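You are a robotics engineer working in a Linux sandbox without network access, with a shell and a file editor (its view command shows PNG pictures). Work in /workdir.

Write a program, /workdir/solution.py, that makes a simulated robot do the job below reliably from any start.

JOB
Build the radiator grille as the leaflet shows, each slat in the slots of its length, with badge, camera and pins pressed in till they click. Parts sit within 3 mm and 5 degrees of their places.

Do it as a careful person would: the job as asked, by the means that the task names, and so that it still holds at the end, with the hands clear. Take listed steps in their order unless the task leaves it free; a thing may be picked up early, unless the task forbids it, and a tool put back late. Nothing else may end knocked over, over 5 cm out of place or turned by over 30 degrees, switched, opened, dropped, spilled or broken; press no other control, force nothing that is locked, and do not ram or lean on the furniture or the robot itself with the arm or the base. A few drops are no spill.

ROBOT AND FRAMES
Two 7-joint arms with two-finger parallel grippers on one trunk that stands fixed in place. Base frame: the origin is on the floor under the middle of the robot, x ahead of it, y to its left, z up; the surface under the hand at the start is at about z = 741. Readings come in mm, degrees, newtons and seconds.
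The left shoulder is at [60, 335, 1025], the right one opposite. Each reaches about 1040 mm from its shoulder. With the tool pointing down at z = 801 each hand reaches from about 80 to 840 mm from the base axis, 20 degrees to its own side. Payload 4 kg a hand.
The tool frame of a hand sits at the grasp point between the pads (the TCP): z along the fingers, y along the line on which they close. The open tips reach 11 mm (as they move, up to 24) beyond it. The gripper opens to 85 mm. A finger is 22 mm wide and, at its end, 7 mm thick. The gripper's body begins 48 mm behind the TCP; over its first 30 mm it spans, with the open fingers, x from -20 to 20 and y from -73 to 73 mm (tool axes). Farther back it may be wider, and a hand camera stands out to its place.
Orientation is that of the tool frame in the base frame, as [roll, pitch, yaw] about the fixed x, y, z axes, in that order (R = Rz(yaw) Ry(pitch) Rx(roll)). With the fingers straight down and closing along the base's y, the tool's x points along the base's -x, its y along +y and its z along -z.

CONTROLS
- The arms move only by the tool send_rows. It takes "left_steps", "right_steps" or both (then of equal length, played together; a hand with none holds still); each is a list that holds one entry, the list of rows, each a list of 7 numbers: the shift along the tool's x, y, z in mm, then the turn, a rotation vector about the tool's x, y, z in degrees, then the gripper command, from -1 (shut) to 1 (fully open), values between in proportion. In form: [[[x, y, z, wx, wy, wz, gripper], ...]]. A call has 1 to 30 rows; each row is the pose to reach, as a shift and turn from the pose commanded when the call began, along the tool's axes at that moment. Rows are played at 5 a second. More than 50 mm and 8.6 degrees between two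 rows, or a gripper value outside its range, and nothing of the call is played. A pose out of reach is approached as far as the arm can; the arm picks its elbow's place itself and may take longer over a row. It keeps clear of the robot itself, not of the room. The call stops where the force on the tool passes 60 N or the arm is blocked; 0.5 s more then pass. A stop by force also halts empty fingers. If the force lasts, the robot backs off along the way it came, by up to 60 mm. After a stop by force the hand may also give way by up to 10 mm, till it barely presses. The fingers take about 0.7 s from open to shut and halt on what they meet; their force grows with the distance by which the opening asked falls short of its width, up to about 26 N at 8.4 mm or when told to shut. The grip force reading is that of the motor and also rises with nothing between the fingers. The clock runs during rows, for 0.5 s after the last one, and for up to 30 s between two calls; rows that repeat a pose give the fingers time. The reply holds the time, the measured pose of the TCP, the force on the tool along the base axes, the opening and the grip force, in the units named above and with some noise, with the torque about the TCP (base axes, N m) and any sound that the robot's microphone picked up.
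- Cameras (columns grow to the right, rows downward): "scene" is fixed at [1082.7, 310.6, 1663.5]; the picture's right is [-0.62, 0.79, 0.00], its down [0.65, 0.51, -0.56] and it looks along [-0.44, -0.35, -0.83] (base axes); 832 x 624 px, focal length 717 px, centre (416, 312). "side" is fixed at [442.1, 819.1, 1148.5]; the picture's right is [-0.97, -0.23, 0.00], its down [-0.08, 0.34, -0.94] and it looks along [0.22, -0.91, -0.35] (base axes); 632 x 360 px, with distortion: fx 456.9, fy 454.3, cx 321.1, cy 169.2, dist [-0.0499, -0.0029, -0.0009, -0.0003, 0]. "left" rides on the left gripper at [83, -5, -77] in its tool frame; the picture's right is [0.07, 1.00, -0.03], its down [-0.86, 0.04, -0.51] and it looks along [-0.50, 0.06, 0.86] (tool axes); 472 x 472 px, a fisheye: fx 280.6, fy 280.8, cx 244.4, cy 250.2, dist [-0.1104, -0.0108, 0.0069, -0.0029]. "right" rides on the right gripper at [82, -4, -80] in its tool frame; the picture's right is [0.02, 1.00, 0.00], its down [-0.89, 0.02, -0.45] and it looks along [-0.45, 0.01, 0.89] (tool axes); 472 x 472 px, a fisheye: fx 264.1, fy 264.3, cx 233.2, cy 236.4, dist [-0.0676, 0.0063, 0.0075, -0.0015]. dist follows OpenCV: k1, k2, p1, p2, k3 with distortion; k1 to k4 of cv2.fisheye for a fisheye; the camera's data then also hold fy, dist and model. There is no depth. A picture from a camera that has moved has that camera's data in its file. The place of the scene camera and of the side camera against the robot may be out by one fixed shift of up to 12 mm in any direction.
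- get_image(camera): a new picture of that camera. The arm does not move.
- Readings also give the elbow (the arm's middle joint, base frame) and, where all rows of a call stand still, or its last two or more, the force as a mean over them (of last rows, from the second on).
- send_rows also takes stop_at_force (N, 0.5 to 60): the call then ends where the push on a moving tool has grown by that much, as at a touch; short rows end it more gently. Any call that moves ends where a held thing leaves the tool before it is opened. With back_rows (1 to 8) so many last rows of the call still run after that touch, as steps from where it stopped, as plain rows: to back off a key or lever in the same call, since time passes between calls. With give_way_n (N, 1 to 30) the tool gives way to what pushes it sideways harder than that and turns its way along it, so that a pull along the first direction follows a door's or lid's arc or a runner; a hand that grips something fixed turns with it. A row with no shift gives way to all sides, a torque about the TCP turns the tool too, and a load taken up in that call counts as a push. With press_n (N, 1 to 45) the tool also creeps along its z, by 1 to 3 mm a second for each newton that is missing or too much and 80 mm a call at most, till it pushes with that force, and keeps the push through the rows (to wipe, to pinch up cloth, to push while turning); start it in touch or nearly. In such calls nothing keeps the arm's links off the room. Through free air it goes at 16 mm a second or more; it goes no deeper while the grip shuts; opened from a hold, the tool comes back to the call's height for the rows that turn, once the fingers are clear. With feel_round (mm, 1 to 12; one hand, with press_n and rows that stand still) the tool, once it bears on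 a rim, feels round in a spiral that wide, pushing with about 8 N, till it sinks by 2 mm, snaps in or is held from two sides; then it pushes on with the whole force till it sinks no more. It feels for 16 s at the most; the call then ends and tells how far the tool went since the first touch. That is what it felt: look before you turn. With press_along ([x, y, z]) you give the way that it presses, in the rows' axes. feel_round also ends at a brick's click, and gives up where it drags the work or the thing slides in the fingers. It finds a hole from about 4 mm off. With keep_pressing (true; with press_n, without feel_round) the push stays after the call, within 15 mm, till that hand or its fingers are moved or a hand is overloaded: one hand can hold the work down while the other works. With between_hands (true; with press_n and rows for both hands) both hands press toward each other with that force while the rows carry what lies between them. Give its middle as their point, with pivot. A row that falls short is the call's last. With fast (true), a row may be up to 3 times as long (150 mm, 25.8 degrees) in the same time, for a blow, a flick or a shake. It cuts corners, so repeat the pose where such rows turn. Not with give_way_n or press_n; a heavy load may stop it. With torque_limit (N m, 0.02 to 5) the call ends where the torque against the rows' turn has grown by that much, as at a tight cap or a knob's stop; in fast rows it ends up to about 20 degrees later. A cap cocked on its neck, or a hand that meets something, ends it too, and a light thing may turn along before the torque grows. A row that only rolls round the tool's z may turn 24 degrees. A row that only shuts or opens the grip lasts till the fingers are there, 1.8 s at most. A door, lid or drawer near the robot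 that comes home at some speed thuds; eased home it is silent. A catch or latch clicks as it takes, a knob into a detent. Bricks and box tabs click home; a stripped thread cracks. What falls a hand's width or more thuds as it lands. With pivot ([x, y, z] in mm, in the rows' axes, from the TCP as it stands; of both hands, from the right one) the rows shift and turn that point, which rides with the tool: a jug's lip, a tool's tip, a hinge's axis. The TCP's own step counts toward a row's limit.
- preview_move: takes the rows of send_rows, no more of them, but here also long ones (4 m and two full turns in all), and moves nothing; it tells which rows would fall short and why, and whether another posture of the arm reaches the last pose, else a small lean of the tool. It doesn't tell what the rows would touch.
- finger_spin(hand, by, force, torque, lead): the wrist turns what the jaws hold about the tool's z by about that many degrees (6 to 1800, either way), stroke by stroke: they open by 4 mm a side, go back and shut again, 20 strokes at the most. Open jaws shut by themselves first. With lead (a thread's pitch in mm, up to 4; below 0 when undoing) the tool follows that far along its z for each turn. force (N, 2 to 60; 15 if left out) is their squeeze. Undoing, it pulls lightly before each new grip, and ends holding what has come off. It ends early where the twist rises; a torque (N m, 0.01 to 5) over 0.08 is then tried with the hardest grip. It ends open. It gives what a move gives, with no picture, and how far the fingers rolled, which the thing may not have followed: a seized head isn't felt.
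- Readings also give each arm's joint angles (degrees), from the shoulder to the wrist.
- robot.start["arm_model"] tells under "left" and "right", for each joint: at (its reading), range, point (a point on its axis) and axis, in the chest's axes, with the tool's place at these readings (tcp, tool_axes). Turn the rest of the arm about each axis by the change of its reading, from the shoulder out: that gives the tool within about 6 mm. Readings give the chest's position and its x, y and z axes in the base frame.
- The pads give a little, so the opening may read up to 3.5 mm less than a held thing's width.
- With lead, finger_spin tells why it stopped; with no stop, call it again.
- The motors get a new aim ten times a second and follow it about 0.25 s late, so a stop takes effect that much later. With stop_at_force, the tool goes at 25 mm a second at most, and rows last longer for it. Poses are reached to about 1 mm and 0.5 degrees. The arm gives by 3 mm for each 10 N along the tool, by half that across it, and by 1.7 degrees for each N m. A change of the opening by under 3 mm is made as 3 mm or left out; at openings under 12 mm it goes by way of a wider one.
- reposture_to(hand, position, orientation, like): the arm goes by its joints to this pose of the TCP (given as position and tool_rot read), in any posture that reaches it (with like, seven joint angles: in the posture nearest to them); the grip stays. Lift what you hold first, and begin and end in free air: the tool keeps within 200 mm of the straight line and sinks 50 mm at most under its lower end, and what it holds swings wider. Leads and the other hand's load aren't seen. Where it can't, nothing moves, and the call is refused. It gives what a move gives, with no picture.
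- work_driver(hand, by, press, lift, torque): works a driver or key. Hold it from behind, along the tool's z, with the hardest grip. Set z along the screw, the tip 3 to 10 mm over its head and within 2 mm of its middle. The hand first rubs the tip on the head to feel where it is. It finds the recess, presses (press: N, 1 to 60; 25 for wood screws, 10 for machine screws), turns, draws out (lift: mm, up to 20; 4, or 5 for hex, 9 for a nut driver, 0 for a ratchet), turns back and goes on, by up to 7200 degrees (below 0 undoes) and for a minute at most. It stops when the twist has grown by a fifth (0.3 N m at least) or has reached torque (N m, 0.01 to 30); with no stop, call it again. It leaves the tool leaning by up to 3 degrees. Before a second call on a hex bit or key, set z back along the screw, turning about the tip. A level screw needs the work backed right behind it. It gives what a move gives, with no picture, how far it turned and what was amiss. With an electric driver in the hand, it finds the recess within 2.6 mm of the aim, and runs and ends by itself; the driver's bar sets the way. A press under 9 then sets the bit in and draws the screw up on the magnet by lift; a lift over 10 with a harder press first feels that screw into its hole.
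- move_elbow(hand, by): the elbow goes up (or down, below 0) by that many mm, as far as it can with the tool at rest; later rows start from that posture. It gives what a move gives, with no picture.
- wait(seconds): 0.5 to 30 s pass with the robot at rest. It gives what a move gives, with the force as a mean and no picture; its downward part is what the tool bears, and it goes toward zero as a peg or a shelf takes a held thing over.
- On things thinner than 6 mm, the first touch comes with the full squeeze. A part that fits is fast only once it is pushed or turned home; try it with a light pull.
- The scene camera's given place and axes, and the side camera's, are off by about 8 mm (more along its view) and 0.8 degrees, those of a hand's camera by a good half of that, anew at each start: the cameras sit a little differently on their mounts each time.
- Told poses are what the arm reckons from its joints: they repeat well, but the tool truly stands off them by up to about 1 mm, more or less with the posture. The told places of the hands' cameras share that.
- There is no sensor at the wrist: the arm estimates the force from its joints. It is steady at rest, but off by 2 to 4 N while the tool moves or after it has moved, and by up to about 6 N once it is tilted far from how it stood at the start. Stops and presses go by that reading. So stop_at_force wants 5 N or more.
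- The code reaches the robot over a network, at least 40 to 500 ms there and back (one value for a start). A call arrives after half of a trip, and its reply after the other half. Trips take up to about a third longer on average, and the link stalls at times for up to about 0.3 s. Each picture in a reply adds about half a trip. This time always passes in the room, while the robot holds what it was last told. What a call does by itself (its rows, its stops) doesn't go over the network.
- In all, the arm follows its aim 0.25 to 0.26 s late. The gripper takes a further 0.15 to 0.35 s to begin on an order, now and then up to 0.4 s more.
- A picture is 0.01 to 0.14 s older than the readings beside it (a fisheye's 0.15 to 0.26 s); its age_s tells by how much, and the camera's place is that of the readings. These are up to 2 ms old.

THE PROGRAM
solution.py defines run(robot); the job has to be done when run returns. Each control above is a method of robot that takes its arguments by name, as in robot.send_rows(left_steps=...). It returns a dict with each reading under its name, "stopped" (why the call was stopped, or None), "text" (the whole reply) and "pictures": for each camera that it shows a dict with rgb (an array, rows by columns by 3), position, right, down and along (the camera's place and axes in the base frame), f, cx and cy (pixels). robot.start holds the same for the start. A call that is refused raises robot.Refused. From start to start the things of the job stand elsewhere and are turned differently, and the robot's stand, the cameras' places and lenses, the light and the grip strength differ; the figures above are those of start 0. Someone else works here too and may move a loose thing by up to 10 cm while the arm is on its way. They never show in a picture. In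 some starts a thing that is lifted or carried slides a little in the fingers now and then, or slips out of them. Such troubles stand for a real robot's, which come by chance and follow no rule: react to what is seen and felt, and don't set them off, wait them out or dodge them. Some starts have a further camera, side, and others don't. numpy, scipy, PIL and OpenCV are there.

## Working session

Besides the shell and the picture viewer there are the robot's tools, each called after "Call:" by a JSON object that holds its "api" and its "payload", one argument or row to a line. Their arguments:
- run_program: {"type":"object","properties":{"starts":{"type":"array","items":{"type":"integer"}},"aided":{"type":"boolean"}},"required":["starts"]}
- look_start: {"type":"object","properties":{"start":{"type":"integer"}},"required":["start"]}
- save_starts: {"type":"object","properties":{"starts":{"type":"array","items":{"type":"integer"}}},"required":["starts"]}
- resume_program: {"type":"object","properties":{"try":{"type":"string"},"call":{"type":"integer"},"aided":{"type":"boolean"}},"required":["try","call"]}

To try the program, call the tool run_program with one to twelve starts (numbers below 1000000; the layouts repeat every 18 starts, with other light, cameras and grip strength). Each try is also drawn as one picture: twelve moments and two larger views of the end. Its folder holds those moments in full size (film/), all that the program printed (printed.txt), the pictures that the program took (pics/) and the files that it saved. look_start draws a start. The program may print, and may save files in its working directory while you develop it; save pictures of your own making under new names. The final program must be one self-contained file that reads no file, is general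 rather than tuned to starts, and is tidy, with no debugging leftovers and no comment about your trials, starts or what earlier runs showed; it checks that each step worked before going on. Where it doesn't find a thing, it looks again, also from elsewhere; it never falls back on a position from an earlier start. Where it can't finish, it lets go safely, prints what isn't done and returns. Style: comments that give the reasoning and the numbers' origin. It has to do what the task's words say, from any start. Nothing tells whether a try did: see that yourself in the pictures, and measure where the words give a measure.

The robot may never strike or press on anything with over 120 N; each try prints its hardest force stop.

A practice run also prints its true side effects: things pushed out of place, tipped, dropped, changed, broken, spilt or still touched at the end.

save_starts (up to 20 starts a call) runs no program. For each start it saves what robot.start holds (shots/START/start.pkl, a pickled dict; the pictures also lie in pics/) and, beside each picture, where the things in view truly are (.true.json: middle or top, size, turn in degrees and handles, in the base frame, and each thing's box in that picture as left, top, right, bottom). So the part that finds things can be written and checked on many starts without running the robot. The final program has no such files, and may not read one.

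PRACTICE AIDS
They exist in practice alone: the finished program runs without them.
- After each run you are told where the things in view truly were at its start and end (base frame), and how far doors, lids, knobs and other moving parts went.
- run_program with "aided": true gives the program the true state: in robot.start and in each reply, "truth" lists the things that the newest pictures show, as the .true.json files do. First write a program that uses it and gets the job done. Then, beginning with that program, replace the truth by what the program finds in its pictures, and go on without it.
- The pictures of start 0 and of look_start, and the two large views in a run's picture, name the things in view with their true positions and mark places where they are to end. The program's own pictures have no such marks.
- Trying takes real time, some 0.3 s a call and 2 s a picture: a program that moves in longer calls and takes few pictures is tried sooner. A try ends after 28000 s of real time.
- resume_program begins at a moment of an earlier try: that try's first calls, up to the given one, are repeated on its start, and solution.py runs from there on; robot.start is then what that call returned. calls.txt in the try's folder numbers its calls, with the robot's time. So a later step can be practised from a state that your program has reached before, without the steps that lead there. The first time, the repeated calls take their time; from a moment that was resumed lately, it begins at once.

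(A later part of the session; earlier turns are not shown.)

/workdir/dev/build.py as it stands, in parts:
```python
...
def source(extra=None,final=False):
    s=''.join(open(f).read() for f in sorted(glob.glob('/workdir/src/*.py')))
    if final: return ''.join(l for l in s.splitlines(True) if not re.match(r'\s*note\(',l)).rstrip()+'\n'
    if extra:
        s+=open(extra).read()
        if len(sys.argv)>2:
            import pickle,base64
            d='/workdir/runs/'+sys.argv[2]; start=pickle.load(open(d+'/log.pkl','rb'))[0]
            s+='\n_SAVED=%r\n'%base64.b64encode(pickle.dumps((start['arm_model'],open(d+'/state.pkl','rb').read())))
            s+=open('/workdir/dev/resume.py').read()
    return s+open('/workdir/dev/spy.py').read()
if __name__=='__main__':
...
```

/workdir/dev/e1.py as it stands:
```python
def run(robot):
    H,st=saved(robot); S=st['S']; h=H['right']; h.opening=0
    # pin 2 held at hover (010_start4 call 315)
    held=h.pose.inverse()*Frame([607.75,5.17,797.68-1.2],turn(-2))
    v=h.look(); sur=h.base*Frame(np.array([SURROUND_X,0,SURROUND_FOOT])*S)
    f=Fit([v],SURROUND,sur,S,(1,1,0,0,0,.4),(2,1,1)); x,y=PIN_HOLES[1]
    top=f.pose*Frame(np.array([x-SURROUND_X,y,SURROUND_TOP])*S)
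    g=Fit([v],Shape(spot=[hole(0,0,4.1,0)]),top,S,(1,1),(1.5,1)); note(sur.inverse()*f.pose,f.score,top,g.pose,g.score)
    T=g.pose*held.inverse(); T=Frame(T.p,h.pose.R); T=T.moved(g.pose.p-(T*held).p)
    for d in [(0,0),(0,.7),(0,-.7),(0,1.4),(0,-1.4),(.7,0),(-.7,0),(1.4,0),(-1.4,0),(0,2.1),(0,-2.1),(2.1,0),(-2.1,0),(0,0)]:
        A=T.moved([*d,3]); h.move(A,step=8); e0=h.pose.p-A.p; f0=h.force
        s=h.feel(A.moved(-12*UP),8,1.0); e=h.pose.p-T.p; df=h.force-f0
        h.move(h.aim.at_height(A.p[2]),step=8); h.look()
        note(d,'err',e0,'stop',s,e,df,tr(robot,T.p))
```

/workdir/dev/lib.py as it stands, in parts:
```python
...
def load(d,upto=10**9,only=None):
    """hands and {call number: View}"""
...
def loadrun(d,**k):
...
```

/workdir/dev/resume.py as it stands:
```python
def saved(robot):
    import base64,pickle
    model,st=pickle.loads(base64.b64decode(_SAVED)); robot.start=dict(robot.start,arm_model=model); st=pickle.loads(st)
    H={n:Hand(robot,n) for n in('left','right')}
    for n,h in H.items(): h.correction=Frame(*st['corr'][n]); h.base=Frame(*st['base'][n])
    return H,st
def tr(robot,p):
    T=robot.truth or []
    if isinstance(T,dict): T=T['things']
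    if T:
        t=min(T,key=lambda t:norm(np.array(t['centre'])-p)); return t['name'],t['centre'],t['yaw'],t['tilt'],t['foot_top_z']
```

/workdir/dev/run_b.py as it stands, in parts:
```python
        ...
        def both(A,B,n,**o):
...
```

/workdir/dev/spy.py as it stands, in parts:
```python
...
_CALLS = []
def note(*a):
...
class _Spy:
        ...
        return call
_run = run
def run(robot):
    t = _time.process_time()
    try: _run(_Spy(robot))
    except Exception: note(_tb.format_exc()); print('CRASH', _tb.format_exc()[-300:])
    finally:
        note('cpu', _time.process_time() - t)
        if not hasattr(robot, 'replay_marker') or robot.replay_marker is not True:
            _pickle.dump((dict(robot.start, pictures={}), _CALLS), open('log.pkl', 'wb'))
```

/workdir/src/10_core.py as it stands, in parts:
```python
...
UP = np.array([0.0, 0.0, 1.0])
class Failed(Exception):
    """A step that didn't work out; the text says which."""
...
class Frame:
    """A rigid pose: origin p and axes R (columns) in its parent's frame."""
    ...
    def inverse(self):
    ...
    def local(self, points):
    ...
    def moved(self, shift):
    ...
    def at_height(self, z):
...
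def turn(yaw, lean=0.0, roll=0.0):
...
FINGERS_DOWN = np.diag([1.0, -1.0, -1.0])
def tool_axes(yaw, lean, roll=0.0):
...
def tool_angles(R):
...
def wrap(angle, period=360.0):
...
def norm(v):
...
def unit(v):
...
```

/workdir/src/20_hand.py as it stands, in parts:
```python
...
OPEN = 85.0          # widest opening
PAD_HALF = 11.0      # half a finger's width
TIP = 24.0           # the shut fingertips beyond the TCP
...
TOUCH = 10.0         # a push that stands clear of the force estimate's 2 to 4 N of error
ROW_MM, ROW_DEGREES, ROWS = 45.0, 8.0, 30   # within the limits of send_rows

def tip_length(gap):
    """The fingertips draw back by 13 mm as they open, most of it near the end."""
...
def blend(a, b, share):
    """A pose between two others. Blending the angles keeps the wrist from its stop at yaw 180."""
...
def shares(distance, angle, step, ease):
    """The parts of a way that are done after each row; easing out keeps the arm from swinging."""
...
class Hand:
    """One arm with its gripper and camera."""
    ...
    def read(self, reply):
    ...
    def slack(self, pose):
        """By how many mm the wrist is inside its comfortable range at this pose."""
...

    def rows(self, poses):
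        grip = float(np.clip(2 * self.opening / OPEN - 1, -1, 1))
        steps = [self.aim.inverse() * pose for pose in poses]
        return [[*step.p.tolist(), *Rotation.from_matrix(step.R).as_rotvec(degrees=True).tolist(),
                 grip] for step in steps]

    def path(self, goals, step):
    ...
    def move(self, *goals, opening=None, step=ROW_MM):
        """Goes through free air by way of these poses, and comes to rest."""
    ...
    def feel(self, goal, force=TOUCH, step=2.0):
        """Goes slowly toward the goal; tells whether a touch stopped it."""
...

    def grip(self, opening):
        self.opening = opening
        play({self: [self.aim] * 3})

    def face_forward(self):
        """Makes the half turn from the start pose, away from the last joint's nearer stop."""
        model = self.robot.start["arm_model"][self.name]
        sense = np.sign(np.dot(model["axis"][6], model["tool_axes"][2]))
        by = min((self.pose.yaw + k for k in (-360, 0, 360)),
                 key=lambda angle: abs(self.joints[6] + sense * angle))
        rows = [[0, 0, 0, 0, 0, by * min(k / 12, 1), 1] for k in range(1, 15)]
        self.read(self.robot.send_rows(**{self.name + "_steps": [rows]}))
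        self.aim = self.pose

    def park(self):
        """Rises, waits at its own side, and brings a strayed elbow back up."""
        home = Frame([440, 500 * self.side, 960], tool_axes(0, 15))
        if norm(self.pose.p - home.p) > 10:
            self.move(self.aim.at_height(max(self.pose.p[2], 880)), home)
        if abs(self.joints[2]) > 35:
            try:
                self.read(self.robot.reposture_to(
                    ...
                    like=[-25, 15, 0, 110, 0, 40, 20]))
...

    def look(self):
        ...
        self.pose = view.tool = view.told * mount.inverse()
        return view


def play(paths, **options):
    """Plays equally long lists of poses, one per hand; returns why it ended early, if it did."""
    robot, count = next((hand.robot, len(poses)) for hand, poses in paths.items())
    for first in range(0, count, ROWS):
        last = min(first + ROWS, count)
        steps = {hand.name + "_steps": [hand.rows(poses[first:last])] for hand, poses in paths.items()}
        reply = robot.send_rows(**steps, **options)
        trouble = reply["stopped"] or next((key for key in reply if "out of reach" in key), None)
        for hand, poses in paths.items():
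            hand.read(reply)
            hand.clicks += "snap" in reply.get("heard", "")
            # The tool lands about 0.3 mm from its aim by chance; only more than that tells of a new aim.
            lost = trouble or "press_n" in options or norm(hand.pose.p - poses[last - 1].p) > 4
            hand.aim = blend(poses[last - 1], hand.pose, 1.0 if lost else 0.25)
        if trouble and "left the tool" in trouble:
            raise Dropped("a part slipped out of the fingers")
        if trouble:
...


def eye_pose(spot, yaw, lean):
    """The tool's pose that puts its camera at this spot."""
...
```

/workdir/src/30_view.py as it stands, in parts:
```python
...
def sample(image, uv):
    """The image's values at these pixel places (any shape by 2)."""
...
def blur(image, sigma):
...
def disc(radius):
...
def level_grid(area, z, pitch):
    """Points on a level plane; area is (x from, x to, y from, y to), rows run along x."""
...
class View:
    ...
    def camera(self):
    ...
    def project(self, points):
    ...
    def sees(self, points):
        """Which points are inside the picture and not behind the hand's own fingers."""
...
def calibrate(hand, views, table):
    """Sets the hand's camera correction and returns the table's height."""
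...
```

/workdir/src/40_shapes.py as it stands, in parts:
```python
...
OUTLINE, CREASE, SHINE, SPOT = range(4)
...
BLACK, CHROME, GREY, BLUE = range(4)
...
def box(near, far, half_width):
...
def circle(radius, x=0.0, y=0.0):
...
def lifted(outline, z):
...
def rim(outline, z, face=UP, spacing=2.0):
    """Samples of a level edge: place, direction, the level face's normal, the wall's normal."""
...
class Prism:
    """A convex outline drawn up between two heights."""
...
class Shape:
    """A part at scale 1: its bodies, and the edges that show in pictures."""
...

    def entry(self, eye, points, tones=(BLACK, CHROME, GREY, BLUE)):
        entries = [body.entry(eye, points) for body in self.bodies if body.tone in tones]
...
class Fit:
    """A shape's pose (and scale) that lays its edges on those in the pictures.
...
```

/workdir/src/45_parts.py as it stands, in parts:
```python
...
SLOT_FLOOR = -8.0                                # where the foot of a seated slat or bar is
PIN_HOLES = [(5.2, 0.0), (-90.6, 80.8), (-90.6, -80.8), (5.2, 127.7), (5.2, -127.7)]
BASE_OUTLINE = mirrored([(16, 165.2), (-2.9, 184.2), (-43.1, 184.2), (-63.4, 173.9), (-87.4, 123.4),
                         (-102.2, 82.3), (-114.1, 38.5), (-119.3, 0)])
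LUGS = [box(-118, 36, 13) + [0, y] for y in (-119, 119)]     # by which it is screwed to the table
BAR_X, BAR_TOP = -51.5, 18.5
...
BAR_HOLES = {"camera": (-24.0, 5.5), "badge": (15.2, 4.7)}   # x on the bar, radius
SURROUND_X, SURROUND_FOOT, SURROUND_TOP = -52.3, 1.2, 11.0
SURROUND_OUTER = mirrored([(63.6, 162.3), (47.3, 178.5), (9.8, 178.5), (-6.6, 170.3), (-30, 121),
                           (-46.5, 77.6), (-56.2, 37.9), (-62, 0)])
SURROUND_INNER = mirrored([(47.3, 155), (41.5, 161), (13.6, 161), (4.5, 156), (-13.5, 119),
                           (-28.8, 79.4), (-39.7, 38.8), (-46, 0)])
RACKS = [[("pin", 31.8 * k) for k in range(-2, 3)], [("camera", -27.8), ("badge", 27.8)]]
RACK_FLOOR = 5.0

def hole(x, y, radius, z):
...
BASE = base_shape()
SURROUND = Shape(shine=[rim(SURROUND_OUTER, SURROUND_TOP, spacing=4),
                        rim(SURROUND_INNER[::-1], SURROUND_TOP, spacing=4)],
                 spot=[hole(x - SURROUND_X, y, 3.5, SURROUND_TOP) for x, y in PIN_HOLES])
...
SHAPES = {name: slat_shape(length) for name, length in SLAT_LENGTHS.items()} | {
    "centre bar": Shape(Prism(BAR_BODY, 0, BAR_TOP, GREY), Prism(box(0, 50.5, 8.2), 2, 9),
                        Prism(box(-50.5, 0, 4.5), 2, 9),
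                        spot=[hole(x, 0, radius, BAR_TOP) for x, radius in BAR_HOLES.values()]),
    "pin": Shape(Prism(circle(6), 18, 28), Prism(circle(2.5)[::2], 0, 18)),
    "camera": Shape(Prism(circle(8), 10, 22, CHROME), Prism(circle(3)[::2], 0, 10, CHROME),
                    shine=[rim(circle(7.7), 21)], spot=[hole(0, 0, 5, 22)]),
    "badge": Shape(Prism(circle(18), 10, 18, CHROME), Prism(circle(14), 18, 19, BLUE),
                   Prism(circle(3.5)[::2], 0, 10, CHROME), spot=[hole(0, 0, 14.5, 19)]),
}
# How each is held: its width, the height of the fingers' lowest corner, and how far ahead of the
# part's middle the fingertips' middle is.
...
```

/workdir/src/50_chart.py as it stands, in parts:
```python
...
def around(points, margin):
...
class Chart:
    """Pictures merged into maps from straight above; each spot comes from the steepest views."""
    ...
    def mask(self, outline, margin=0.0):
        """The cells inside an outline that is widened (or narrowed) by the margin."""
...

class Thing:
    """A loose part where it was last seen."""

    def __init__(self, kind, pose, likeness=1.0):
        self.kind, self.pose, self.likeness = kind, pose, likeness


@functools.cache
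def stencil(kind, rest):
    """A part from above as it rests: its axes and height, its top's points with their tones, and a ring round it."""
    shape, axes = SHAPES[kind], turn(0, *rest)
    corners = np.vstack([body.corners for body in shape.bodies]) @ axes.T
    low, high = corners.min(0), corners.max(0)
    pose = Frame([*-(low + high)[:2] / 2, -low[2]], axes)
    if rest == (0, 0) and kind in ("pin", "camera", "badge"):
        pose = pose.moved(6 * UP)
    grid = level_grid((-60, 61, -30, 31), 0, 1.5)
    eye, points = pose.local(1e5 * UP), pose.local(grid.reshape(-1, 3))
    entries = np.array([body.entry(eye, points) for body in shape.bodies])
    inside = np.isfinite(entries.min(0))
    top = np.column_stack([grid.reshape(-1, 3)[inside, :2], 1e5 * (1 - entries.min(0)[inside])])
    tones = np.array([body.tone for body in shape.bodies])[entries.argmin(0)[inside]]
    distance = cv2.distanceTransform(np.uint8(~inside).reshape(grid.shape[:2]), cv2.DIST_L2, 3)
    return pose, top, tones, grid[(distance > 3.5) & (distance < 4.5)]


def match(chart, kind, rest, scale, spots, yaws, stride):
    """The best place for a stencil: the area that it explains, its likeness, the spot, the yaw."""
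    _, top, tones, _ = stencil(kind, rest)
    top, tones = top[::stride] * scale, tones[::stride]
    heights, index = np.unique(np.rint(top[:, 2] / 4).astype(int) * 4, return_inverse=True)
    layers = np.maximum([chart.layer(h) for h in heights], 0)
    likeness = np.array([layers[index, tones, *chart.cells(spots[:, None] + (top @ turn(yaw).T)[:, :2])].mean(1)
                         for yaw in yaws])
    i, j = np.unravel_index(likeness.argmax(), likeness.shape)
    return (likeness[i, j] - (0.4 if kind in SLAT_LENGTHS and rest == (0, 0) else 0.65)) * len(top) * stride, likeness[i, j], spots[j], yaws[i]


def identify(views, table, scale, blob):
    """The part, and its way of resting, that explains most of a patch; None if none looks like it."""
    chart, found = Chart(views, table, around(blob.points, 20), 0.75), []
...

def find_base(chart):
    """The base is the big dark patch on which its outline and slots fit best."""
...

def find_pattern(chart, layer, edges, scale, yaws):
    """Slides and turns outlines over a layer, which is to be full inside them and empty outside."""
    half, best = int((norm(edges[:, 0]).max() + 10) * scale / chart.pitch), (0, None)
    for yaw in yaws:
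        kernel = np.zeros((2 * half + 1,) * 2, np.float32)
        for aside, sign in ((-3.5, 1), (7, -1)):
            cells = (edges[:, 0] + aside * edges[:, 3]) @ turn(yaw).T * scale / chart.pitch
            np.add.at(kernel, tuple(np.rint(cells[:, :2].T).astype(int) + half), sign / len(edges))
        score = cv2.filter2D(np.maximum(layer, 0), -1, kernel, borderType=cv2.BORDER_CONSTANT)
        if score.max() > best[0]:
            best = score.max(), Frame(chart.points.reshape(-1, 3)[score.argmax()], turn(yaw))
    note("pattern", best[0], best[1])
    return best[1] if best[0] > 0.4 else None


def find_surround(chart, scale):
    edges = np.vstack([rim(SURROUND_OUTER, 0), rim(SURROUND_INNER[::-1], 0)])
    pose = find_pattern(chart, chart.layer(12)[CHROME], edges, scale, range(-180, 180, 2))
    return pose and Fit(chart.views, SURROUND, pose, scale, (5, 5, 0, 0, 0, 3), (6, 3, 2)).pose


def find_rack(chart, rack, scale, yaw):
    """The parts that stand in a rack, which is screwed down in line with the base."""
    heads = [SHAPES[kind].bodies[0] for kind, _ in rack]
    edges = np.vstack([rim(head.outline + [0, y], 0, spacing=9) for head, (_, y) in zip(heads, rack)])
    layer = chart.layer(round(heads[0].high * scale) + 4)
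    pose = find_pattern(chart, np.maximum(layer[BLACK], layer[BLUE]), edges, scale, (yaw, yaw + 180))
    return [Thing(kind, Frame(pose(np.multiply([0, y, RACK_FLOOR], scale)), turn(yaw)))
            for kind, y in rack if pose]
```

```bash
cd /workdir; grep -v reply runs/011_start4/notes.txt | cut -c1-220
```

```text
[1] <[0.07, -0.51, 0.0] 0.14> 0.71 <[646.84, 4.83, 786.76] -1.95> <[646.97, 4.76, 786.76] -1.95> 0.69
[5] (0, 0) err [-0.02, 0.01, -0.68] stop False [0.18, 0.51, -5.78] [-2.59, 0.55, 3.5] ('push pin', [647.0, 5.0, 804.0], -92.0, 2, [788.0, 820.0])
[9] (0, 0.7) err [0.18, -0.49, -0.98] stop True [0.28, 0.81, -5.68] [0.14, -2.43, 2.45] ('push pin', [647.0, 5.0, 804.0], -92.0, 2, [788.0, 821.0])
[13] (0, -0.7) err [0.28, 0.01, 0.62] stop False [0.28, 0.01, -5.88] [-1.2, 3.42, 4.89] ('push pin', [647.0, 4.0, 804.0], -92.0, 2, [787.0, 820.0])
[17] (0, 1.4) err [0.08, -0.09, -0.38] stop False [0.28, 0.81, -5.88] [-0.58, -4.17, 5.04] ('push pin', [647.0, 7.0, 804.0], -92.0, 2, [788.0, 820.0])
[21] (0, -1.4) err [-0.52, -0.29, -0.98] stop True [0.18, -0.39, -5.48] [0.65, 1.58, 3.37] ('push pin', [647.0, 4.0, 804.0], -92.0, 2, [788.0, 821.0])
[25] (0.7, 0) err [-0.02, -0.99, -0.38] stop False [0.28, 0.01, -6.08] [-2.27, -0.55, 6.41] ('push pin', [647.0, 5.0, 804.0], -92.0, 2, [787.0, 820.0])
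[29] (-0.7, 0) err [-0.02, -0.49, -0.18] stop True [-0.42, 0.01, -5.58] [-3.24, 1.03, 3.74] ('push pin', [646.0, 5.0, 805.0], -93.0, 1, [789.0, 822.0])
[33] (1.4, 0) err [-0.62, 0.31, 0.12] stop False [0.98, 0.01, -5.88] [-1.64, -2.05, 4.67] ('push pin', [648.0, 5.0, 805.0], -92.0, 3, [788.0, 821.0])
[37] (-1.4, 0) err [-0.22, 0.21, -0.68] stop True [-0.92, 0.01, -5.58] [-1.35, -0.08, 3.82] ('push pin', [646.0, 5.0, 805.0], -92.0, 2, [789.0, 822.0])
[41] (0, 2.1) err [-0.82, -0.19, -0.08] stop False [-0.42, 1.01, -6.08] [-0.87, -2.36, 2.79] ('push pin', [647.0, 7.0, 804.0], -92.0, 0, [788.0, 820.0])
[45] (0, -2.1) err [-0.12, 0.41, -0.98] stop False [-0.32, -0.29, -6.18] [0.59, 0.46, 7.34] ('push pin', [647.0, 3.0, 804.0], -92.0, 1, [788.0, 820.0])
[49] (2.1, 0) err [-0.32, -0.09, -0.98] stop True [1.98, 0.01, -1.78] [1.19, -0.96, -0.85] ('push pin', [649.0, 5.0, 805.0], -92.0, 1, [789.0, 822.0])
[53] (-2.1, 0) err [0.38, -0.39, 0.62] stop False [-1.82, -0.09, -5.98] [-0.84, -0.63, 6.03] ('push pin', [646.0, 5.0, 805.0], -92.0, 3, [788.0, 821.0])
[57] (0, 0) err [-0.52, -0.29, -0.28] stop False [-0.42, -0.09, -5.78] [-0.3, 0.1, 6.81] ('push pin', [647.0, 5.0, 804.0], -92.0, 1, [788.0, 821.0])
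[57] cpu 0.4
```

```bash
cd /workdir && python - <<'E'
s=open('dev/e1.py').read()
s=s[:s.index('    for d in')]+'''    h.move(T.moved(3*UP),step=8); f0=h.force
    def to(A):
        r=robot.send_rows(right_steps=[h.rows([blend(h.aim,A,.5),A,A,A,A])]); h.read(r); h.aim=h.pose if r['stopped'] else A; return r
    for z in range(4,25,2):
        r=to(T.moved(-z*UP)); note(z,h.pose.p-T.p,h.force-f0,h.gap)
        if (h.force-f0)[2]>24: break
    h.look(); note(tr(robot,T.p))
    to(h.pose); h.grip(19); h.move(h.aim.moved(30*UP),step=10); h.look(); note(tr(robot,T.p))
    R=T.R; crown=g.pose.p+10*S*UP; pp=Frame(crown-R@[-PAD_HALF+1,0,TIP],R)
    h.move(pp.moved(28*UP),opening=0); h.move(pp.moved(10*UP),step=8); f0=h.force
    for z in range(-8,22,2):
        r=to(pp.moved(-z*UP)); note(z,h.pose.p-pp.p,h.force-f0,tool_angles(h.pose.R)-tool_angles(R))
        if (h.force-f0)[2]>50 or r['stopped']: break
    h.move(pp.moved(28*UP),step=10); h.look(); note(tr(robot,T.p))
    h.move(pp.moved(8*UP),step=10); h.feel(pp.moved(-8*UP)); note('touch',h.pose.p-pp.p,h.force-f0); h.move(pp.moved(28*UP),step=10)
'''
open('dev/e2.py','w').write(s)
E
python dev/build.py dev/e2.py 010_start4
```

```text
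938 lines
```

Call:
{"api": "resume_program", "payload": {
  "try": "010_start4",
  "call": 315,
  "aided": true
}}

```text
start 4: the program ran to its end; ended at 659 s after 40 calls; force stops 0; side effects: none; picture: runs/012_start4/film.png
truly, at the start (base frame, mm): longest slat middle [492.0, -463.0, 759.0], turned -107.0 degrees; longest slat middle [562.0, 160.0, 759.0], turned 102.0 degrees; long slat middle [543.0, -313.0, 759.0], turned -94.0 degrees; long slat middle [589.0, -355.0, 759.0], turned -107.0 degrees; medium slat middle [854.0, 205.0, 759.0], turned 54.0 degrees; medium slat middle [597.0, -452.0, 759.0], turned 61.0 degrees; short slat middle [713.0, 324.0, 759.0], turned 69.0 degrees; short slat middle [808.0, -488.0, 759.0], turned 106.0 degrees; shortest slat middle [509.0, 241.0, 759.0], turned 84.0 degrees; shortest slat middle [606.0, 208.0, 759.0], turned -104.0 degrees; centre bar middle [552.0, 336.0, 757.0], turned -123.0 degrees; grille surround middle [508.0, -82.0, 752.0], turned -83.0 degrees; ring badge middle [727.0, 232.0, 763.0], turned -92.0 degrees; front camera middle [725.0, 168.0, 765.0], turned -92.0 degrees; push pin middle [707.0, -334.0, 768.0], turned -92.0 degrees; push pin middle [706.0, -371.0, 768.0], turned -92.0 degrees
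truly, at the end (base frame, mm): longest slat middle [692.0, -136.0, 776.0], turned -92.0 degrees; longest slat middle [695.0, -43.0, 776.0], turned 88.0 degrees; long slat middle [699.0, -14.0, 776.0], turned -92.0 degrees; long slat middle [693.0, -166.0, 776.0], turned -92.0 degrees; medium slat middle [705.0, 15.0, 776.0], turned 88.0 degrees; medium slat middle [697.0, -194.0, 776.0], turned 88.0 degrees; short slat middle [711.0, 43.0, 776.0], turned 88.0 degrees; short slat middle [703.0, -224.0, 776.0], turned 88.0 degrees; shortest slat middle [719.0, 72.0, 776.0], turned 88.0 degrees; shortest slat middle [708.0, -253.0, 776.0], turned -92.0 degrees; centre bar middle [689.0, -90.0, 774.0], turned -92.0 degrees; grille surround middle [689.0, -90.0, 780.0], turned -92.0 degrees; ring badge middle [727.0, 232.0, 763.0], turned -92.0 degrees; front camera middle [725.0, 168.0, 765.0], turned -92.0 degrees; push pin middle [755.0, -92.0, 783.0], turned -92.0 degrees; push pin middle [647.0, 6.0, 787.0], turned -92.0 degrees
```

```bash
cd /workdir; cat runs/012_start4/notes.txt | cut -c1-220
```

```text
[1] <[0.32, -0.33, 0.0] 0.15> 0.69 <[647.09, 4.98, 786.76] -1.94> <[647.1, 4.94, 786.76] -1.94> 0.68
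[3] 4 [0.05, 0.33, -3.88] [-0.95, 1.47, -0.08] 13.6
[4] 6 [0.55, 0.33, -4.78] [0.75, 0.68, 1.18] 13.6
[5] 8 [0.75, 0.13, -5.48] [-0.41, -0.11, 4.39] 13.6
[6] 10 [0.75, 0.13, -5.88] [-1.26, -0.51, 5.98] 13.6
[7] 12 [0.85, 0.33, -6.68] [-1.97, -1.06, 7.9] 13.6
[8] 14 [0.65, 0.33, -11.48] [-0.89, 0.48, 4.74] 13.6
[9] 16 [0.75, 0.23, -12.18] [-1.03, 0.52, 6.18] 13.6
[10] 18 [0.75, 0.23, -12.48] [-2.24, -0.14, 9.12] 13.6
[11] 20 [0.55, 0.33, -12.78] [-2.84, -0.37, 10.44] 13.6
[12] 22 [0.55, 0.13, -13.38] [-3.67, -0.86, 12.59] 13.6
[13] 24 [0.55, 0.13, -13.68] [-4.3, -1.22, 14.19] 13.6
[14] ('push pin', [648.0, 6.0, 788.0], -92.0, 3, [772.0, 805.0])
[18] ('push pin', [647.0, 6.0, 788.0], -93.0, 1, [772.0, 805.0])
[21] -8 [0.89, -0.25, 7.98] [-0.78, -0.95, -0.54] [0.0, 0.1, -0.1]
[22] -6 [0.09, -0.15, 6.78] [0.56, -1.17, 0.86] [0.0, 0.1, -0.0]
[23] -4 [-0.01, -0.05, 6.68] [-0.22, -1.66, 3.04] [0.0, 0.1, -0.0]
[24] -2 [0.19, 0.05, 6.68] [-1.02, -2.14, 5.56] [0.0, 0.2, -0.0]
[25] 0 [0.79, 0.35, 6.48] [-2.19, -2.78, 8.38] [0.0, 0.2, -0.0]
[26] 2 [0.89, 0.55, 6.38] [-2.14, -2.97, 10.61] [-0.1, 0.4, 0.1]
[27] 4 [1.29, 0.95, 6.08] [-2.81, -3.27, 12.74] [-0.1, 0.4, 0.1]
[28] 6 [2.19, 1.05, 6.18] [-3.52, -2.86, 14.23] [-0.1, 0.6, 0.3]
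[29] 8 [2.49, 1.15, 6.08] [-4.47, -3.81, 15.92] [-0.1, 0.6, 0.2]
[30] 10 [2.39, 1.15, 6.08] [-4.41, -4.03, 18.14] [-0.1, 0.7, 0.3]
[31] 12 [2.49, 1.05, 5.98] [-5.38, -4.35, 20.93] [-0.1, 0.7, 0.3]
[32] 14 [2.59, 0.85, 5.78] [-6.38, -5.03, 23.46] [-0.1, 0.7, 0.3]
[33] 16 [2.79, 0.75, 5.48] [-7.47, -5.71, 26.05] [-0.1, 0.8, 0.3]
[34] 18 [2.79, 0.65, 5.28] [-8.68, -6.33, 28.72] [-0.1, 0.8, 0.4]
[35] 20 [2.79, 0.65, 5.08] [-9.19, -6.65, 30.01] [-0.1, 0.8, 0.4]
[37] ('push pin', [647.0, 6.0, 787.0], -93.0, 1, [771.0, 804.0])
[39]   reply stopped in row 9 (right hand): touch 
[39] touch [0.99, 0.65, 5.88] [-0.27, -1.47, -3.54]
[40] cpu 0.16
```

```bash
cd /workdir && python - <<'E'
s=open('dev/e1.py').read()
s=s[:s.index('    for d in')]+'''    h.move(T.moved(3*UP),step=8); f0=h.force
    def press(F,tilt,n,**o):
        way=unit(unit((h.shoulder-h.pose.p)*[1,1,0])*tilt-UP); t=_CALLS[-1][2]['time_s']
        r=robot.send_rows(right_steps=[h.rows([h.aim]*n)],press_n=F,press_along=(way@h.aim.R).tolist(),**o); h.read(r); h.aim=h.pose
        return np.array(r['right_force'])-f0,h.force-f0,round(r['time_s']-t,1)
    note('in',*press(18,.1,20),h.pose.p-T.p); h.look(); note(h.pose.p-T.p,tr(robot,T.p)); h.move(h.aim); note(h.pose.p-T.p,h.force-f0)
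    h.grip(19); note(h.pose.p-T.p,h.force-f0); h.move(h.aim.moved(30*UP),step=10); h.look(); note(tr(robot,T.p))
    R=T.R; crown=g.pose.p+10*S*UP; pp=Frame(crown-R@[-PAD_HALF+1,0,TIP],R)
    h.move(pp.moved(28*UP),opening=0)
    for F,tilt in((25,0),(25,.1),(25,.2),(25,.3),(45,.17),(45,.17)):
        h.move(pp.moved(15*UP),step=8); note('up',h.pose.p-pp.p); h.move(pp.moved(8*UP),step=8); f0=h.force
        note(F,tilt,*press(F,tilt,25),h.pose.p-pp.p,tool_angles(h.pose.R)-tool_angles(R))
    h.move(pp.moved(28*UP),step=10); h.look(); note(tr(robot,T.p))
    h.move(pp.moved(8*UP),step=10); h.feel(pp.moved(-18*UP)); note('touch',h.pose.p-pp.p,h.force-f0); h.move(pp.moved(28*UP),step=10)
'''
open('dev/e2.py','w').write(s)
E
python dev/build.py dev/e2.py 010_start4
```

```text
937 lines
```

Call:
{"api": "resume_program", "payload": {
  "try": "010_start4",
  "call": 315,
  "aided": true
}}

```text
start 4: the program ran to its end; ended at 668 s after 32 calls; force stops 0; side effects: none; picture: runs/013_start4/film.png
truly, at the start (base frame, mm): longest slat middle [492.0, -463.0, 759.0], turned -107.0 degrees; longest slat middle [562.0, 160.0, 759.0], turned 102.0 degrees; long slat middle [543.0, -313.0, 759.0], turned -94.0 degrees; long slat middle [589.0, -355.0, 759.0], turned -107.0 degrees; medium slat middle [854.0, 205.0, 759.0], turned 54.0 degrees; medium slat middle [597.0, -452.0, 759.0], turned 61.0 degrees; short slat middle [713.0, 324.0, 759.0], turned 69.0 degrees; short slat middle [808.0, -488.0, 759.0], turned 106.0 degrees; shortest slat middle [509.0, 241.0, 759.0], turned 84.0 degrees; shortest slat middle [606.0, 208.0, 759.0], turned -104.0 degrees; centre bar middle [552.0, 336.0, 757.0], turned -123.0 degrees; grille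 surround middle [508.0, -82.0, 752.0], turned -83.0 degrees; ring badge middle [727.0, 232.0, 763.0], turned -92.0 degrees; front camera middle [725.0, 168.0, 765.0], turned -92.0 degrees; push pin middle [707.0, -334.0, 768.0], turned -92.0 degrees; push pin middle [706.0, -371.0, 768.0], turned -92.0 degrees
truly, at the end (base frame, mm): longest slat middle [692.0, -136.0, 776.0], turned -92.0 degrees; longest slat middle [695.0, -43.0, 776.0], turned 88.0 degrees; long slat middle [699.0, -14.0, 776.0], turned -92.0 degrees; long slat middle [693.0, -166.0, 776.0], turned -92.0 degrees; medium slat middle [705.0, 15.0, 776.0], turned 88.0 degrees; medium slat middle [697.0, -194.0, 776.0], turned 88.0 degrees; short slat middle [711.0, 43.0, 776.0], turned 88.0 degrees; short slat middle [703.0, -224.0, 776.0], turned 88.0 degrees; shortest slat middle [719.0, 72.0, 776.0], turned 88.0 degrees; shortest slat middle [708.0, -253.0, 776.0], turned -92.0 degrees; centre bar middle [689.0, -90.0, 774.0], turned -92.0 degrees; grille surround middle [689.0, -90.0, 780.0], turned -92.0 degrees; ring badge middle [727.0, 232.0, 763.0], turned -92.0 degrees; front camera middle [725.0, 168.0, 765.0], turned -92.0 degrees; push pin middle [755.0, -92.0, 783.0], turned -92.0 degrees; push pin middle [647.0, 6.0, 782.0], turned -92.0 degrees
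```

```bash
cd /workdir; cat runs/013_start4/notes.txt | cut -c1-220
```

```text
[1] <[0.32, -0.33, 0.0] 0.15> 0.69 <[647.09, 4.98, 786.76] -1.94> <[647.1, 4.94, 786.76] -1.94> 0.68
[3] in [-5.68, -1.9, 18.45] [-4.37, -1.18, 14.25] 4.7 [-0.55, 0.23, -14.28]
[4] [-0.58, 0.24, -14.32] ('push pin', [647.0, 6.0, 788.0], -92.0, 1, [772.0, 804.0])
[5] [-0.45, 0.23, -14.28] [-5.59, -1.88, 18.4]
[6] [-0.55, 0.23, -14.28] [-0.86, 0.3, 0.32]
[8] ('push pin', [647.0, 6.0, 788.0], -92.0, 1, [772.0, 804.0])
[10] up [0.19, 0.35, 14.98]
[12] 25 0 [-4.91, -5.07, 24.61] [-5.16, -4.91, 22.26] 5.7 [3.09, 1.35, 5.08] [-0.1, 0.6, 0.3]
[13] up [0.09, 0.75, 4.98]
[15]   reply  {'heard': 'snap'}
[15] 25 0.1 [-3.4, -3.35, 16.47] [-3.21, -3.0, 14.69] 5.7 [-0.21, 0.45, -0.02] [0.1, 0.5, 0.1]
[16] up [-0.91, -0.15, 0.28]
[18] 25 0.2 [-5.01, -2.82, 27.43] [-4.71, -2.61, 25.04] 5.7 [-3.21, -3.75, -0.12] [-0.3, -0.2, 0.1]
[19] up [-2.91, -3.35, 0.08]
[21] 25 0.3 [-2.09, -0.76, 23.9] [-2.29, -0.93, 22.11] 5.7 [-1.71, 0.95, -0.02] [-0.2, 0.9, 0.7]
[22] up [-1.51, 1.05, 0.28]
[24] 45 0.17 [-10.81, -6.83, 47.5] [-9.23, -6.03, 40.5] 5.7 [-3.61, -3.45, -0.42] [-0.3, 0.3, 0.2]
[25] up [-3.21, -3.15, -0.32]
[27] 45 0.17 [-8.02, -4.13, 27.44] [-7.18, -3.53, 24.67] 5.7 [-3.21, -3.25, -0.32] [0.5, -0.2, -0.1]
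[29] ('push pin', [647.0, 6.0, 782.0], -92.0, 0, [766.0, 798.0])
[31]   reply stopped in row 7 (right hand): touch 
[31] touch [1.89, 4.25, 0.58] [8.38, 8.07, -20.36]
[32] cpu 0.18
```

```bash
cd /workdir
python - <<'E'
import pickle,glob,numpy as np
for d in sorted(glob.glob('runs/00[89]_*')+glob.glob('runs/010_*')):
    s,c=pickle.load(open(d+'/log.pkl','rb'))
    for i,(n,kw,r) in enumerate(c):
        if 'left the tool' in (r.get('stopped') or '') and len(kw)<2:
            h='left' if 'left_steps' in kw else 'right'
            j=i-1
            while c[j][2].get(h+'_gripper_force',0)>5: j-=1
            print(d,i,r['stopped'][:22],'pick',c[j][2][h+'_position'],'stop',r[h+'_position'],r.get('heard'))
            for k in range(i,min(i+8,len(c))):
                T=c[k][2].get('truth'); T=T['things'] if isinstance(T,dict) else T
                if c[k][0]=='get_image' and T:
                    print('   ',[(t['name'],t['centre'],t['tilt']) for t in T if np.hypot(*(np.array(t['centre'])-r[h+'_position'])[:2])<110]); break
E
```

```text
Traceback (most recent call last):
  File "<stdin>", line 9, in <module>
KeyError: 'right_position'
```

```bash
cd /workdir && cat > dev/drops.py <<'E'
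import pickle,glob,sys,numpy as np
for d in sorted(x for a in sys.argv[1:] for x in glob.glob('runs/'+a)):
    s,c=pickle.load(open(d+'/log.pkl','rb'))
    for i,(n,kw,r) in enumerate(c):
        if 'left the tool' in (r.get('stopped') or ''):
            h='left' if 'left hand' in r['stopped'] else 'right'
            j=i-1
            while c[j][2].get(h+'_gripper_force',9)>5: j-=1
            print(d,i+1,r['stopped'][:22],'pick',c[j][2][h+'_position'],'stop',r[h+'_position'],r.get('heard'))
            for k in range(i,min(i+8,len(c))):
                T=c[k][2].get('truth'); T=T['things'] if isinstance(T,dict) else T
                if c[k][0]=='get_image' and T:
                    print('   ',[(t['name'],t['centre'],t['tilt']) for t in T if np.hypot(*(np.array(t['centre'])-r[h+'_position'])[:2])<110]); break
E
python dev/drops.py '008*' '009_start0'
```

```text
runs/008_start0 246 stopped in row 9 (righ pick [469.5, -494.9, 771.6] stop [656.3, -250.3, 826.3] None
runs/008_start1 138 stopped in row 7 (left pick [494.3, 341.8, 778.8] stop [614.4, 160.1, 833.4] None
runs/009_start0 95 stopped in row 3 (left pick [776.1, 264.5, 772.1] stop [728.1, 264.9, 824.5] None
    [('longest slat', [770.0, 265.0, 753.0], 0), ('short slat', [723.0, 351.0, 753.0], 0), ('ring badge', [737.0, 178.0, 756.0], 0)]
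runs/009_start0 244 stopped in row 10 (rig pick [422.8, -391.8, 771.6] stop [611.6, -307.4, 824.0] None
    [('medium slat', [681.0, -228.0, 768.0], 0), ('short slat', [683.0, -253.0, 768.0], 0), ('shortest slat', [564.0, -327.0, 753.0], 0), ('push pin', [680.0, -391.0, 761.0], 0)]
runs/009_start0 260 stopped in row 4 (left pick [547.7, 53.5, 776.2] stop [548.0, 54.0, 797.1] None
```

```bash
cd /workdir && cp -r src /tmp/src_old && python - <<'E'
import re
p='src/20_hand.py'; s=open(p).read()
s=s.replace('''ROW_MM, ROW_DEGREES''','''GIVE = 0.9           # mm that the outstretched arm yields upward for each newton
CRUISE = 880.0       # at this height the fingers pass 50 mm or more over the work
BACK_LINE = 720.0    # on the robot's side of this x the hand is clear of the leaflet and the can
ROW_MM, ROW_DEGREES''')
s=s.replace('''    def grip(self, opening):
''','''    def travel(self, goal, opening=None, step=ROW_MM):
        """Goes up, across and down; far places are entered and left straight along x."""
        start, height = self.aim, max(goal.p[2], CRUISE)
        way = [start.at_height(max(start.p[2], height))] * (start.p[2] < CRUISE - 20)
        if abs(goal.p[1] - start.p[1]) > 60:
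            way += [Frame([BACK_LINE, end.p[1], height], end.R)
                    for end in (start, goal) if end.p[0] > BACK_LINE]
        self.move(*way, goal.at_height(height), goal, opening=opening, step=step)

    def press(self, force, slant=0.12, **options):
        """Pushes down for 4 s. Loaded, the arm creeps outward; a slant to the shoulder offsets that."""
        way = unit(slant * unit((self.shoulder - self.pose.p) * [1, 1, 0]) - UP)
        trouble = play({self: [self.aim] * 20}, press_n=force,
                       press_along=(way @ self.aim.R).tolist(), **options)
        self.aim = self.pose if trouble else self.pose.moved(GIVE * force * way)

    def rise(self, by):
        """Leaves a touch slowly, straight up, and learns the commanded pose anew."""
        self.move(self.pose.moved(by * UP), step=10)
        self.aim = self.pose

    def grip(self, opening):
''')
s=s.replace('''    def face_forward(self):''','''    def release(self):
        """Opens by 2 mm a side, for which there is room between the slats, and draws off."""
        self.grip(min(self.gap + 4.5, OPEN))
        self.rise(35)

    def face_forward(self):''')
s=s.replace("self.move(self.aim.at_height(max(self.pose.p[2], 880)), home)","self.travel(home)")
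s=s.replace('''        return view

''','''        return view

    def look_from(self, spot, yaw, lean):
        self.travel(eye_pose(spot, yaw, lean), OPEN)
        return self.look()

    def look_at(self, spot, yaw=0.0, lean=15.0):
        """A close picture from as straight above as the fingers and the arm's reach allow.

        From there an error in height doesn't show sideways, and an error of the camera's aim is
        the same for a part and its seat.
        """
        for lean in np.arange(lean, max(lean, 45) + 1, 5):
            eye = spot + turn(yaw, max(0, lean - 25)) @ UP * 180
            if self.slack(eye_pose(eye, yaw, lean)) > -15:
                return self.look_from(eye, yaw, lean)
        raise Failed(f"the {self.name} hand can't get over {np.round(spot)}")

''',1)
s=s.replace('lost = trouble or "press_n" in options or norm','lost = trouble or norm')
open(p,'w').write(s)

p='src/40_shapes.py'; s=open(p).read()
s=s.replace('''    def entry(self, eye, points, tones''','''    def on_black(self):
        """The same without its outline, which doesn't show against the base."""
        return Shape(shine=[self.edges[self.kinds == SHINE]], spot=[self.edges[self.kinds == SPOT]])

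    def entry(self, eye, points, tones''')
open(p,'w').write(s)

p='src/45_parts.py'; s=open(p).read()
s=s.replace('RACK_FLOOR = 5.0','RACK_FLOOR, RACK_TOP = 5.0, 15.0')
s=s.replace('''Prism(circle(18), 10, 18, CHROME), Prism(circle(14), 18, 19, BLUE),
                   Prism(circle(3.5)[::2], 0, 10, CHROME), spot=[hole(0, 0, 14.5, 19)]),''','''Prism(circle(18), 10, 17, CHROME), Prism(circle(14.5), 17, 18, BLUE),
                   Prism(circle(3)[::2], 0, 10, CHROME), spot=[hole(0, 0, 14.8, 17.5)]),''')
s=s[:s.index('# How each is held')]+'''ROUND = ("pin", "camera", "badge")               # a head on a stem, pressed in till it clicks
# The ways in which a part can come to rest on the table, as lean and roll.
UPRIGHT, ON_HEAD = (0, 0), (0, 180)
RESTS = {name: [UPRIGHT, (0, 90)] for name in SLAT_LENGTHS} | {
    "centre bar": [UPRIGHT, (0, 90), (0, -90)], "pin": [(-90, 0), ON_HEAD],
    "camera": [(-90, 0), ON_HEAD], "badge": [(-34, 0), ON_HEAD]}
# How each is held: its width, the height of the fingers' lowest corner, and how far ahead of the
# part's middle the fingertips' middle is.
GRIPS = {name: (10.3, 6, 0) for name in SLAT_LENGTHS} | {
    "centre bar": (40.5, 5, 0), "surround": (18.6, 2.5, 26),
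    "pin": (11.8, 16.5, 4), "camera": (16, 11, 3), "badge": (36.2, 11, 6)}


class Seat:
    """A place in the grille, in base coordinates, and the kind of part that belongs there.

    The part is brought in from the gate, beside the base, since what falls between the slats
    can hardly be got out again.
    """

    def __init__(self, kind, *place):
        self.kind, self.place, self.filled = kind, np.array(place, float), False
        x, y, _ = place
        edge = np.interp(-abs(y), -BASE_OUTLINE[2:8, 1], BASE_OUTLINE[2:8, 0])
        reach = SHAPES[kind].edges[:, 0, 0].max() if kind in SHAPES else 0
        self.gate = np.array([edge - max(reach, 20) - 5, y, 0])
        if kind == "pin" and x > 0 and y:
            self.gate = np.array([x, math.copysign(BASE_OUTLINE[:, 1].max() + 20, y), 0])


def stem(kind):
    return SHAPES[kind].bodies[0].low


def tallness(kind):
    return max(body.high for body in SHAPES[kind].bodies)


def leaflet_steps():
    """The leaflet's order: bar, slats from the middle outward, surround, pins, camera, badge."""
    return [Seat("centre bar", BAR_X, 0, SLOT_FLOOR),
            *(Seat(kind, -length / 2, side * y, SLOT_FLOOR)
              for kind, (y, length) in zip(SLAT_LENGTHS, SLOTS) for side in (1, -1)),
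            Seat("surround", SURROUND_X, 0, SURROUND_FOOT),
            *(Seat("pin", x, y, SURROUND_FOOT + SURROUND_TOP - stem("pin")) for x, y in PIN_HOLES),
            *(Seat(kind, BAR_X + x, 0, SLOT_FLOOR + BAR_TOP - stem(kind))
              for kind, (x, _) in BAR_HOLES.items())]


'''
open(p,'w').write(s)

p='src/50_chart.py'; s=open(p).read()
a=s.index('class Thing:'); b=s.index('def find_base')
s=s[:a]+'''class Thing:
    """A loose part as last seen: place is a level frame under its middle; kind None if unknown."""

    def __init__(self, kind, place, rest=UPRIGHT, likeness=1.0):
        self.kind, self.place, self.rest, self.likeness = kind, place, rest, likeness
        self.sure = False          # seen from close by
        self.awkward = not kind    # has to be moved to a free spot first
        self.width = np.ptp(stencil(kind, rest)[1][:, 1]) if kind else 0


@functools.cache
def stencil(kind, rest):
    """A resting part from above: its pose, its top's points, their tones, and a ring round it."""
    shape, axes = SHAPES[kind], turn(0, *rest)
    corners = np.vstack([body.corners for body in shape.bodies]) @ axes.T
    low, high = corners.min(0), corners.max(0)
    pose = Frame([*-(low + high)[:2] / 2, -low[2]], axes)
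    grid = level_grid((-60, 61, -30, 31), 0, 1.5)
    eye, points = pose.local(1e5 * UP), pose.local(grid.reshape(-1, 3))
    entries = np.array([body.entry(eye, points) for body in shape.bodies])
    inside = np.isfinite(entries.min(0))
    top = np.column_stack([grid.reshape(-1, 3)[inside, :2], 1e5 * (1 - entries.min(0)[inside])])
    tones = np.array([body.tone for body in shape.bodies])[entries.argmin(0)[inside]]
    distance = cv2.distanceTransform(np.uint8(~inside).reshape(grid.shape[:2]), cv2.DIST_L2, 3)
    return pose, top, tones, grid[(distance > 3.5) & (distance < 4.5)]


def match(chart, kind, rest, scale, spots, yaws, stride=1):
    """The part at that of the spots and yaws where its stencil is most like the chart."""
    _, top, tones, _ = stencil(kind, rest)
    top, tones = top[::stride] * scale, tones[::stride]
    heights, index = np.unique(np.rint(top[:, 2] / 4).astype(int) * 4, return_inverse=True)
    layers = np.maximum([chart.layer(height) for height in heights], 0)
    cells = (chart.cells(spots[:, None] + (top @ turn(yaw).T)[:, :2]) for yaw in yaws)
    likeness = np.array([layers[index, tones, rows, columns].mean(1) for rows, columns in cells])
    i, j = np.unravel_index(likeness.argmax(), likeness.shape)
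    return Thing(kind, Frame([*spots[j], chart.table], turn(yaws[i])), rest, likeness[i, j])


def identify(views, table, scale, blob, kinds):
    """The part, and its way of resting, that explains most of a patch."""
    chart, found = Chart(views, table, around(blob.points, 20), 0.75), []
    spots = blob.points[::max(1, len(blob.points) // 300)]
    for kind, rest in ((kind, rest) for kind in kinds for rest in RESTS[kind]):
        top = stencil(kind, rest)[1]
        if not 0.5 * blob.length < np.ptp(top[:, 0]) * scale + 3 < blob.length + 30:
            continue
        yaws = np.arange(0, 360, 4.0)
        yaws = blob.yaw + yaws[(np.abs(wrap(yaws, 180)) < 9) | (blob.length < 2.2 * blob.width)]
        rough = match(chart, kind, rest, scale, spots, yaws, 1 + len(top) // 150 * 2).place
        near = rough.p[:2] + level_grid((-3, 3.1, -3, 3.1), 0, 0.75).reshape(-1, 3)[:, :2]
        yaws = np.add.outer([rough.yaw, rough.yaw + 180], range(-3, 4)).ravel()
        thing = match(chart, kind, rest, scale, near, yaws)
        # A standing slat is so narrow that blur spoils much of it: less likeness is asked of it.
        least = 0.4 if kind in SLAT_LENGTHS and rest == UPRIGHT else 0.65
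        found.append(((thing.likeness - least) * len(top), thing))
    if found:
        thing = max(found, key=lambda entry: entry[0])[1]
        ring = thing.place(stencil(thing.kind, thing.rest)[3] * scale)
        if thing.likeness > 0.6 and np.abs(chart.layer(8)[GREY][chart.cells(ring)]).mean() < 0.4:
            return thing
    return unknown(blob, table, scale)


def unknown(blob, z, scale):
    thing = Thing(None, Frame([*blob.middle, z], turn(blob.yaw)), likeness=0)
    thing.width = blob.width / scale
    return thing


def find_blobs(chart, known):
    """What is on the table, leaving out the floor, the leaflet and the known mask."""
    low, high = chart.layer(8)[GREY], chart.layer(24)[GREY]
    broad = cv2.dilate(np.uint8(chart.broad(np.abs(low) > 0.4, 60)), disc(4 / chart.pitch)) > 0
    blobs = chart.blobs(((low > 0.5) | (high > 0.5)) & ~known & ~broad, 3)
    # What runs out of the pictures is seen only in part, or is tall and no part of the grille.
    border = cv2.dilate(np.uint8(high < 0), disc(2), borderValue=1) > 0
    return [blob for blob in blobs
            if blob.length < 200 and not border[chart.cells(blob.points)].any()]


def find_changes(before, after, height):
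    """Where two pictures from one place differ by more than 2 mm of shift would explain."""
    chart = Chart([], height, around([after.camera.p], 170), 1)
    seen = before.sees(chart.points) & after.sees(chart.points)
    old, new = (np.log(sample(blur(view.grey, 0.8), view.project(chart.points)) + 15)
                for view in (before, after))
    new -= np.median((new - old)[seen])
    change = np.maximum(new - cv2.dilate(old, disc(2)), cv2.erode(old, disc(2)) - new)
    return chart.blobs((change > 0.22) & seen, 8)


'''+s[b:]
a=s.index('def find_pattern'); 
s=s[:a]+'''def find_pattern(chart, layer, edges, scale, yaws):
    """Slides and turns outlines over a layer, which is to be full inside them and empty outside."""
    half, best = int((norm(edges[:, 0]).max() + 10) * scale / chart.pitch), (0, None)
    for yaw in yaws:
        kernel = np.zeros((2 * half + 1,) * 2, np.float32)
        for aside, sign in ((-3.5, 1), (7, -1)):
            cells = (edges[:, 0] + aside * edges[:, 3]) @ turn(yaw).T * scale / chart.pitch
            np.add.at(kernel, tuple(np.rint(cells[:, :2].T).astype(int) + half), sign / len(edges))
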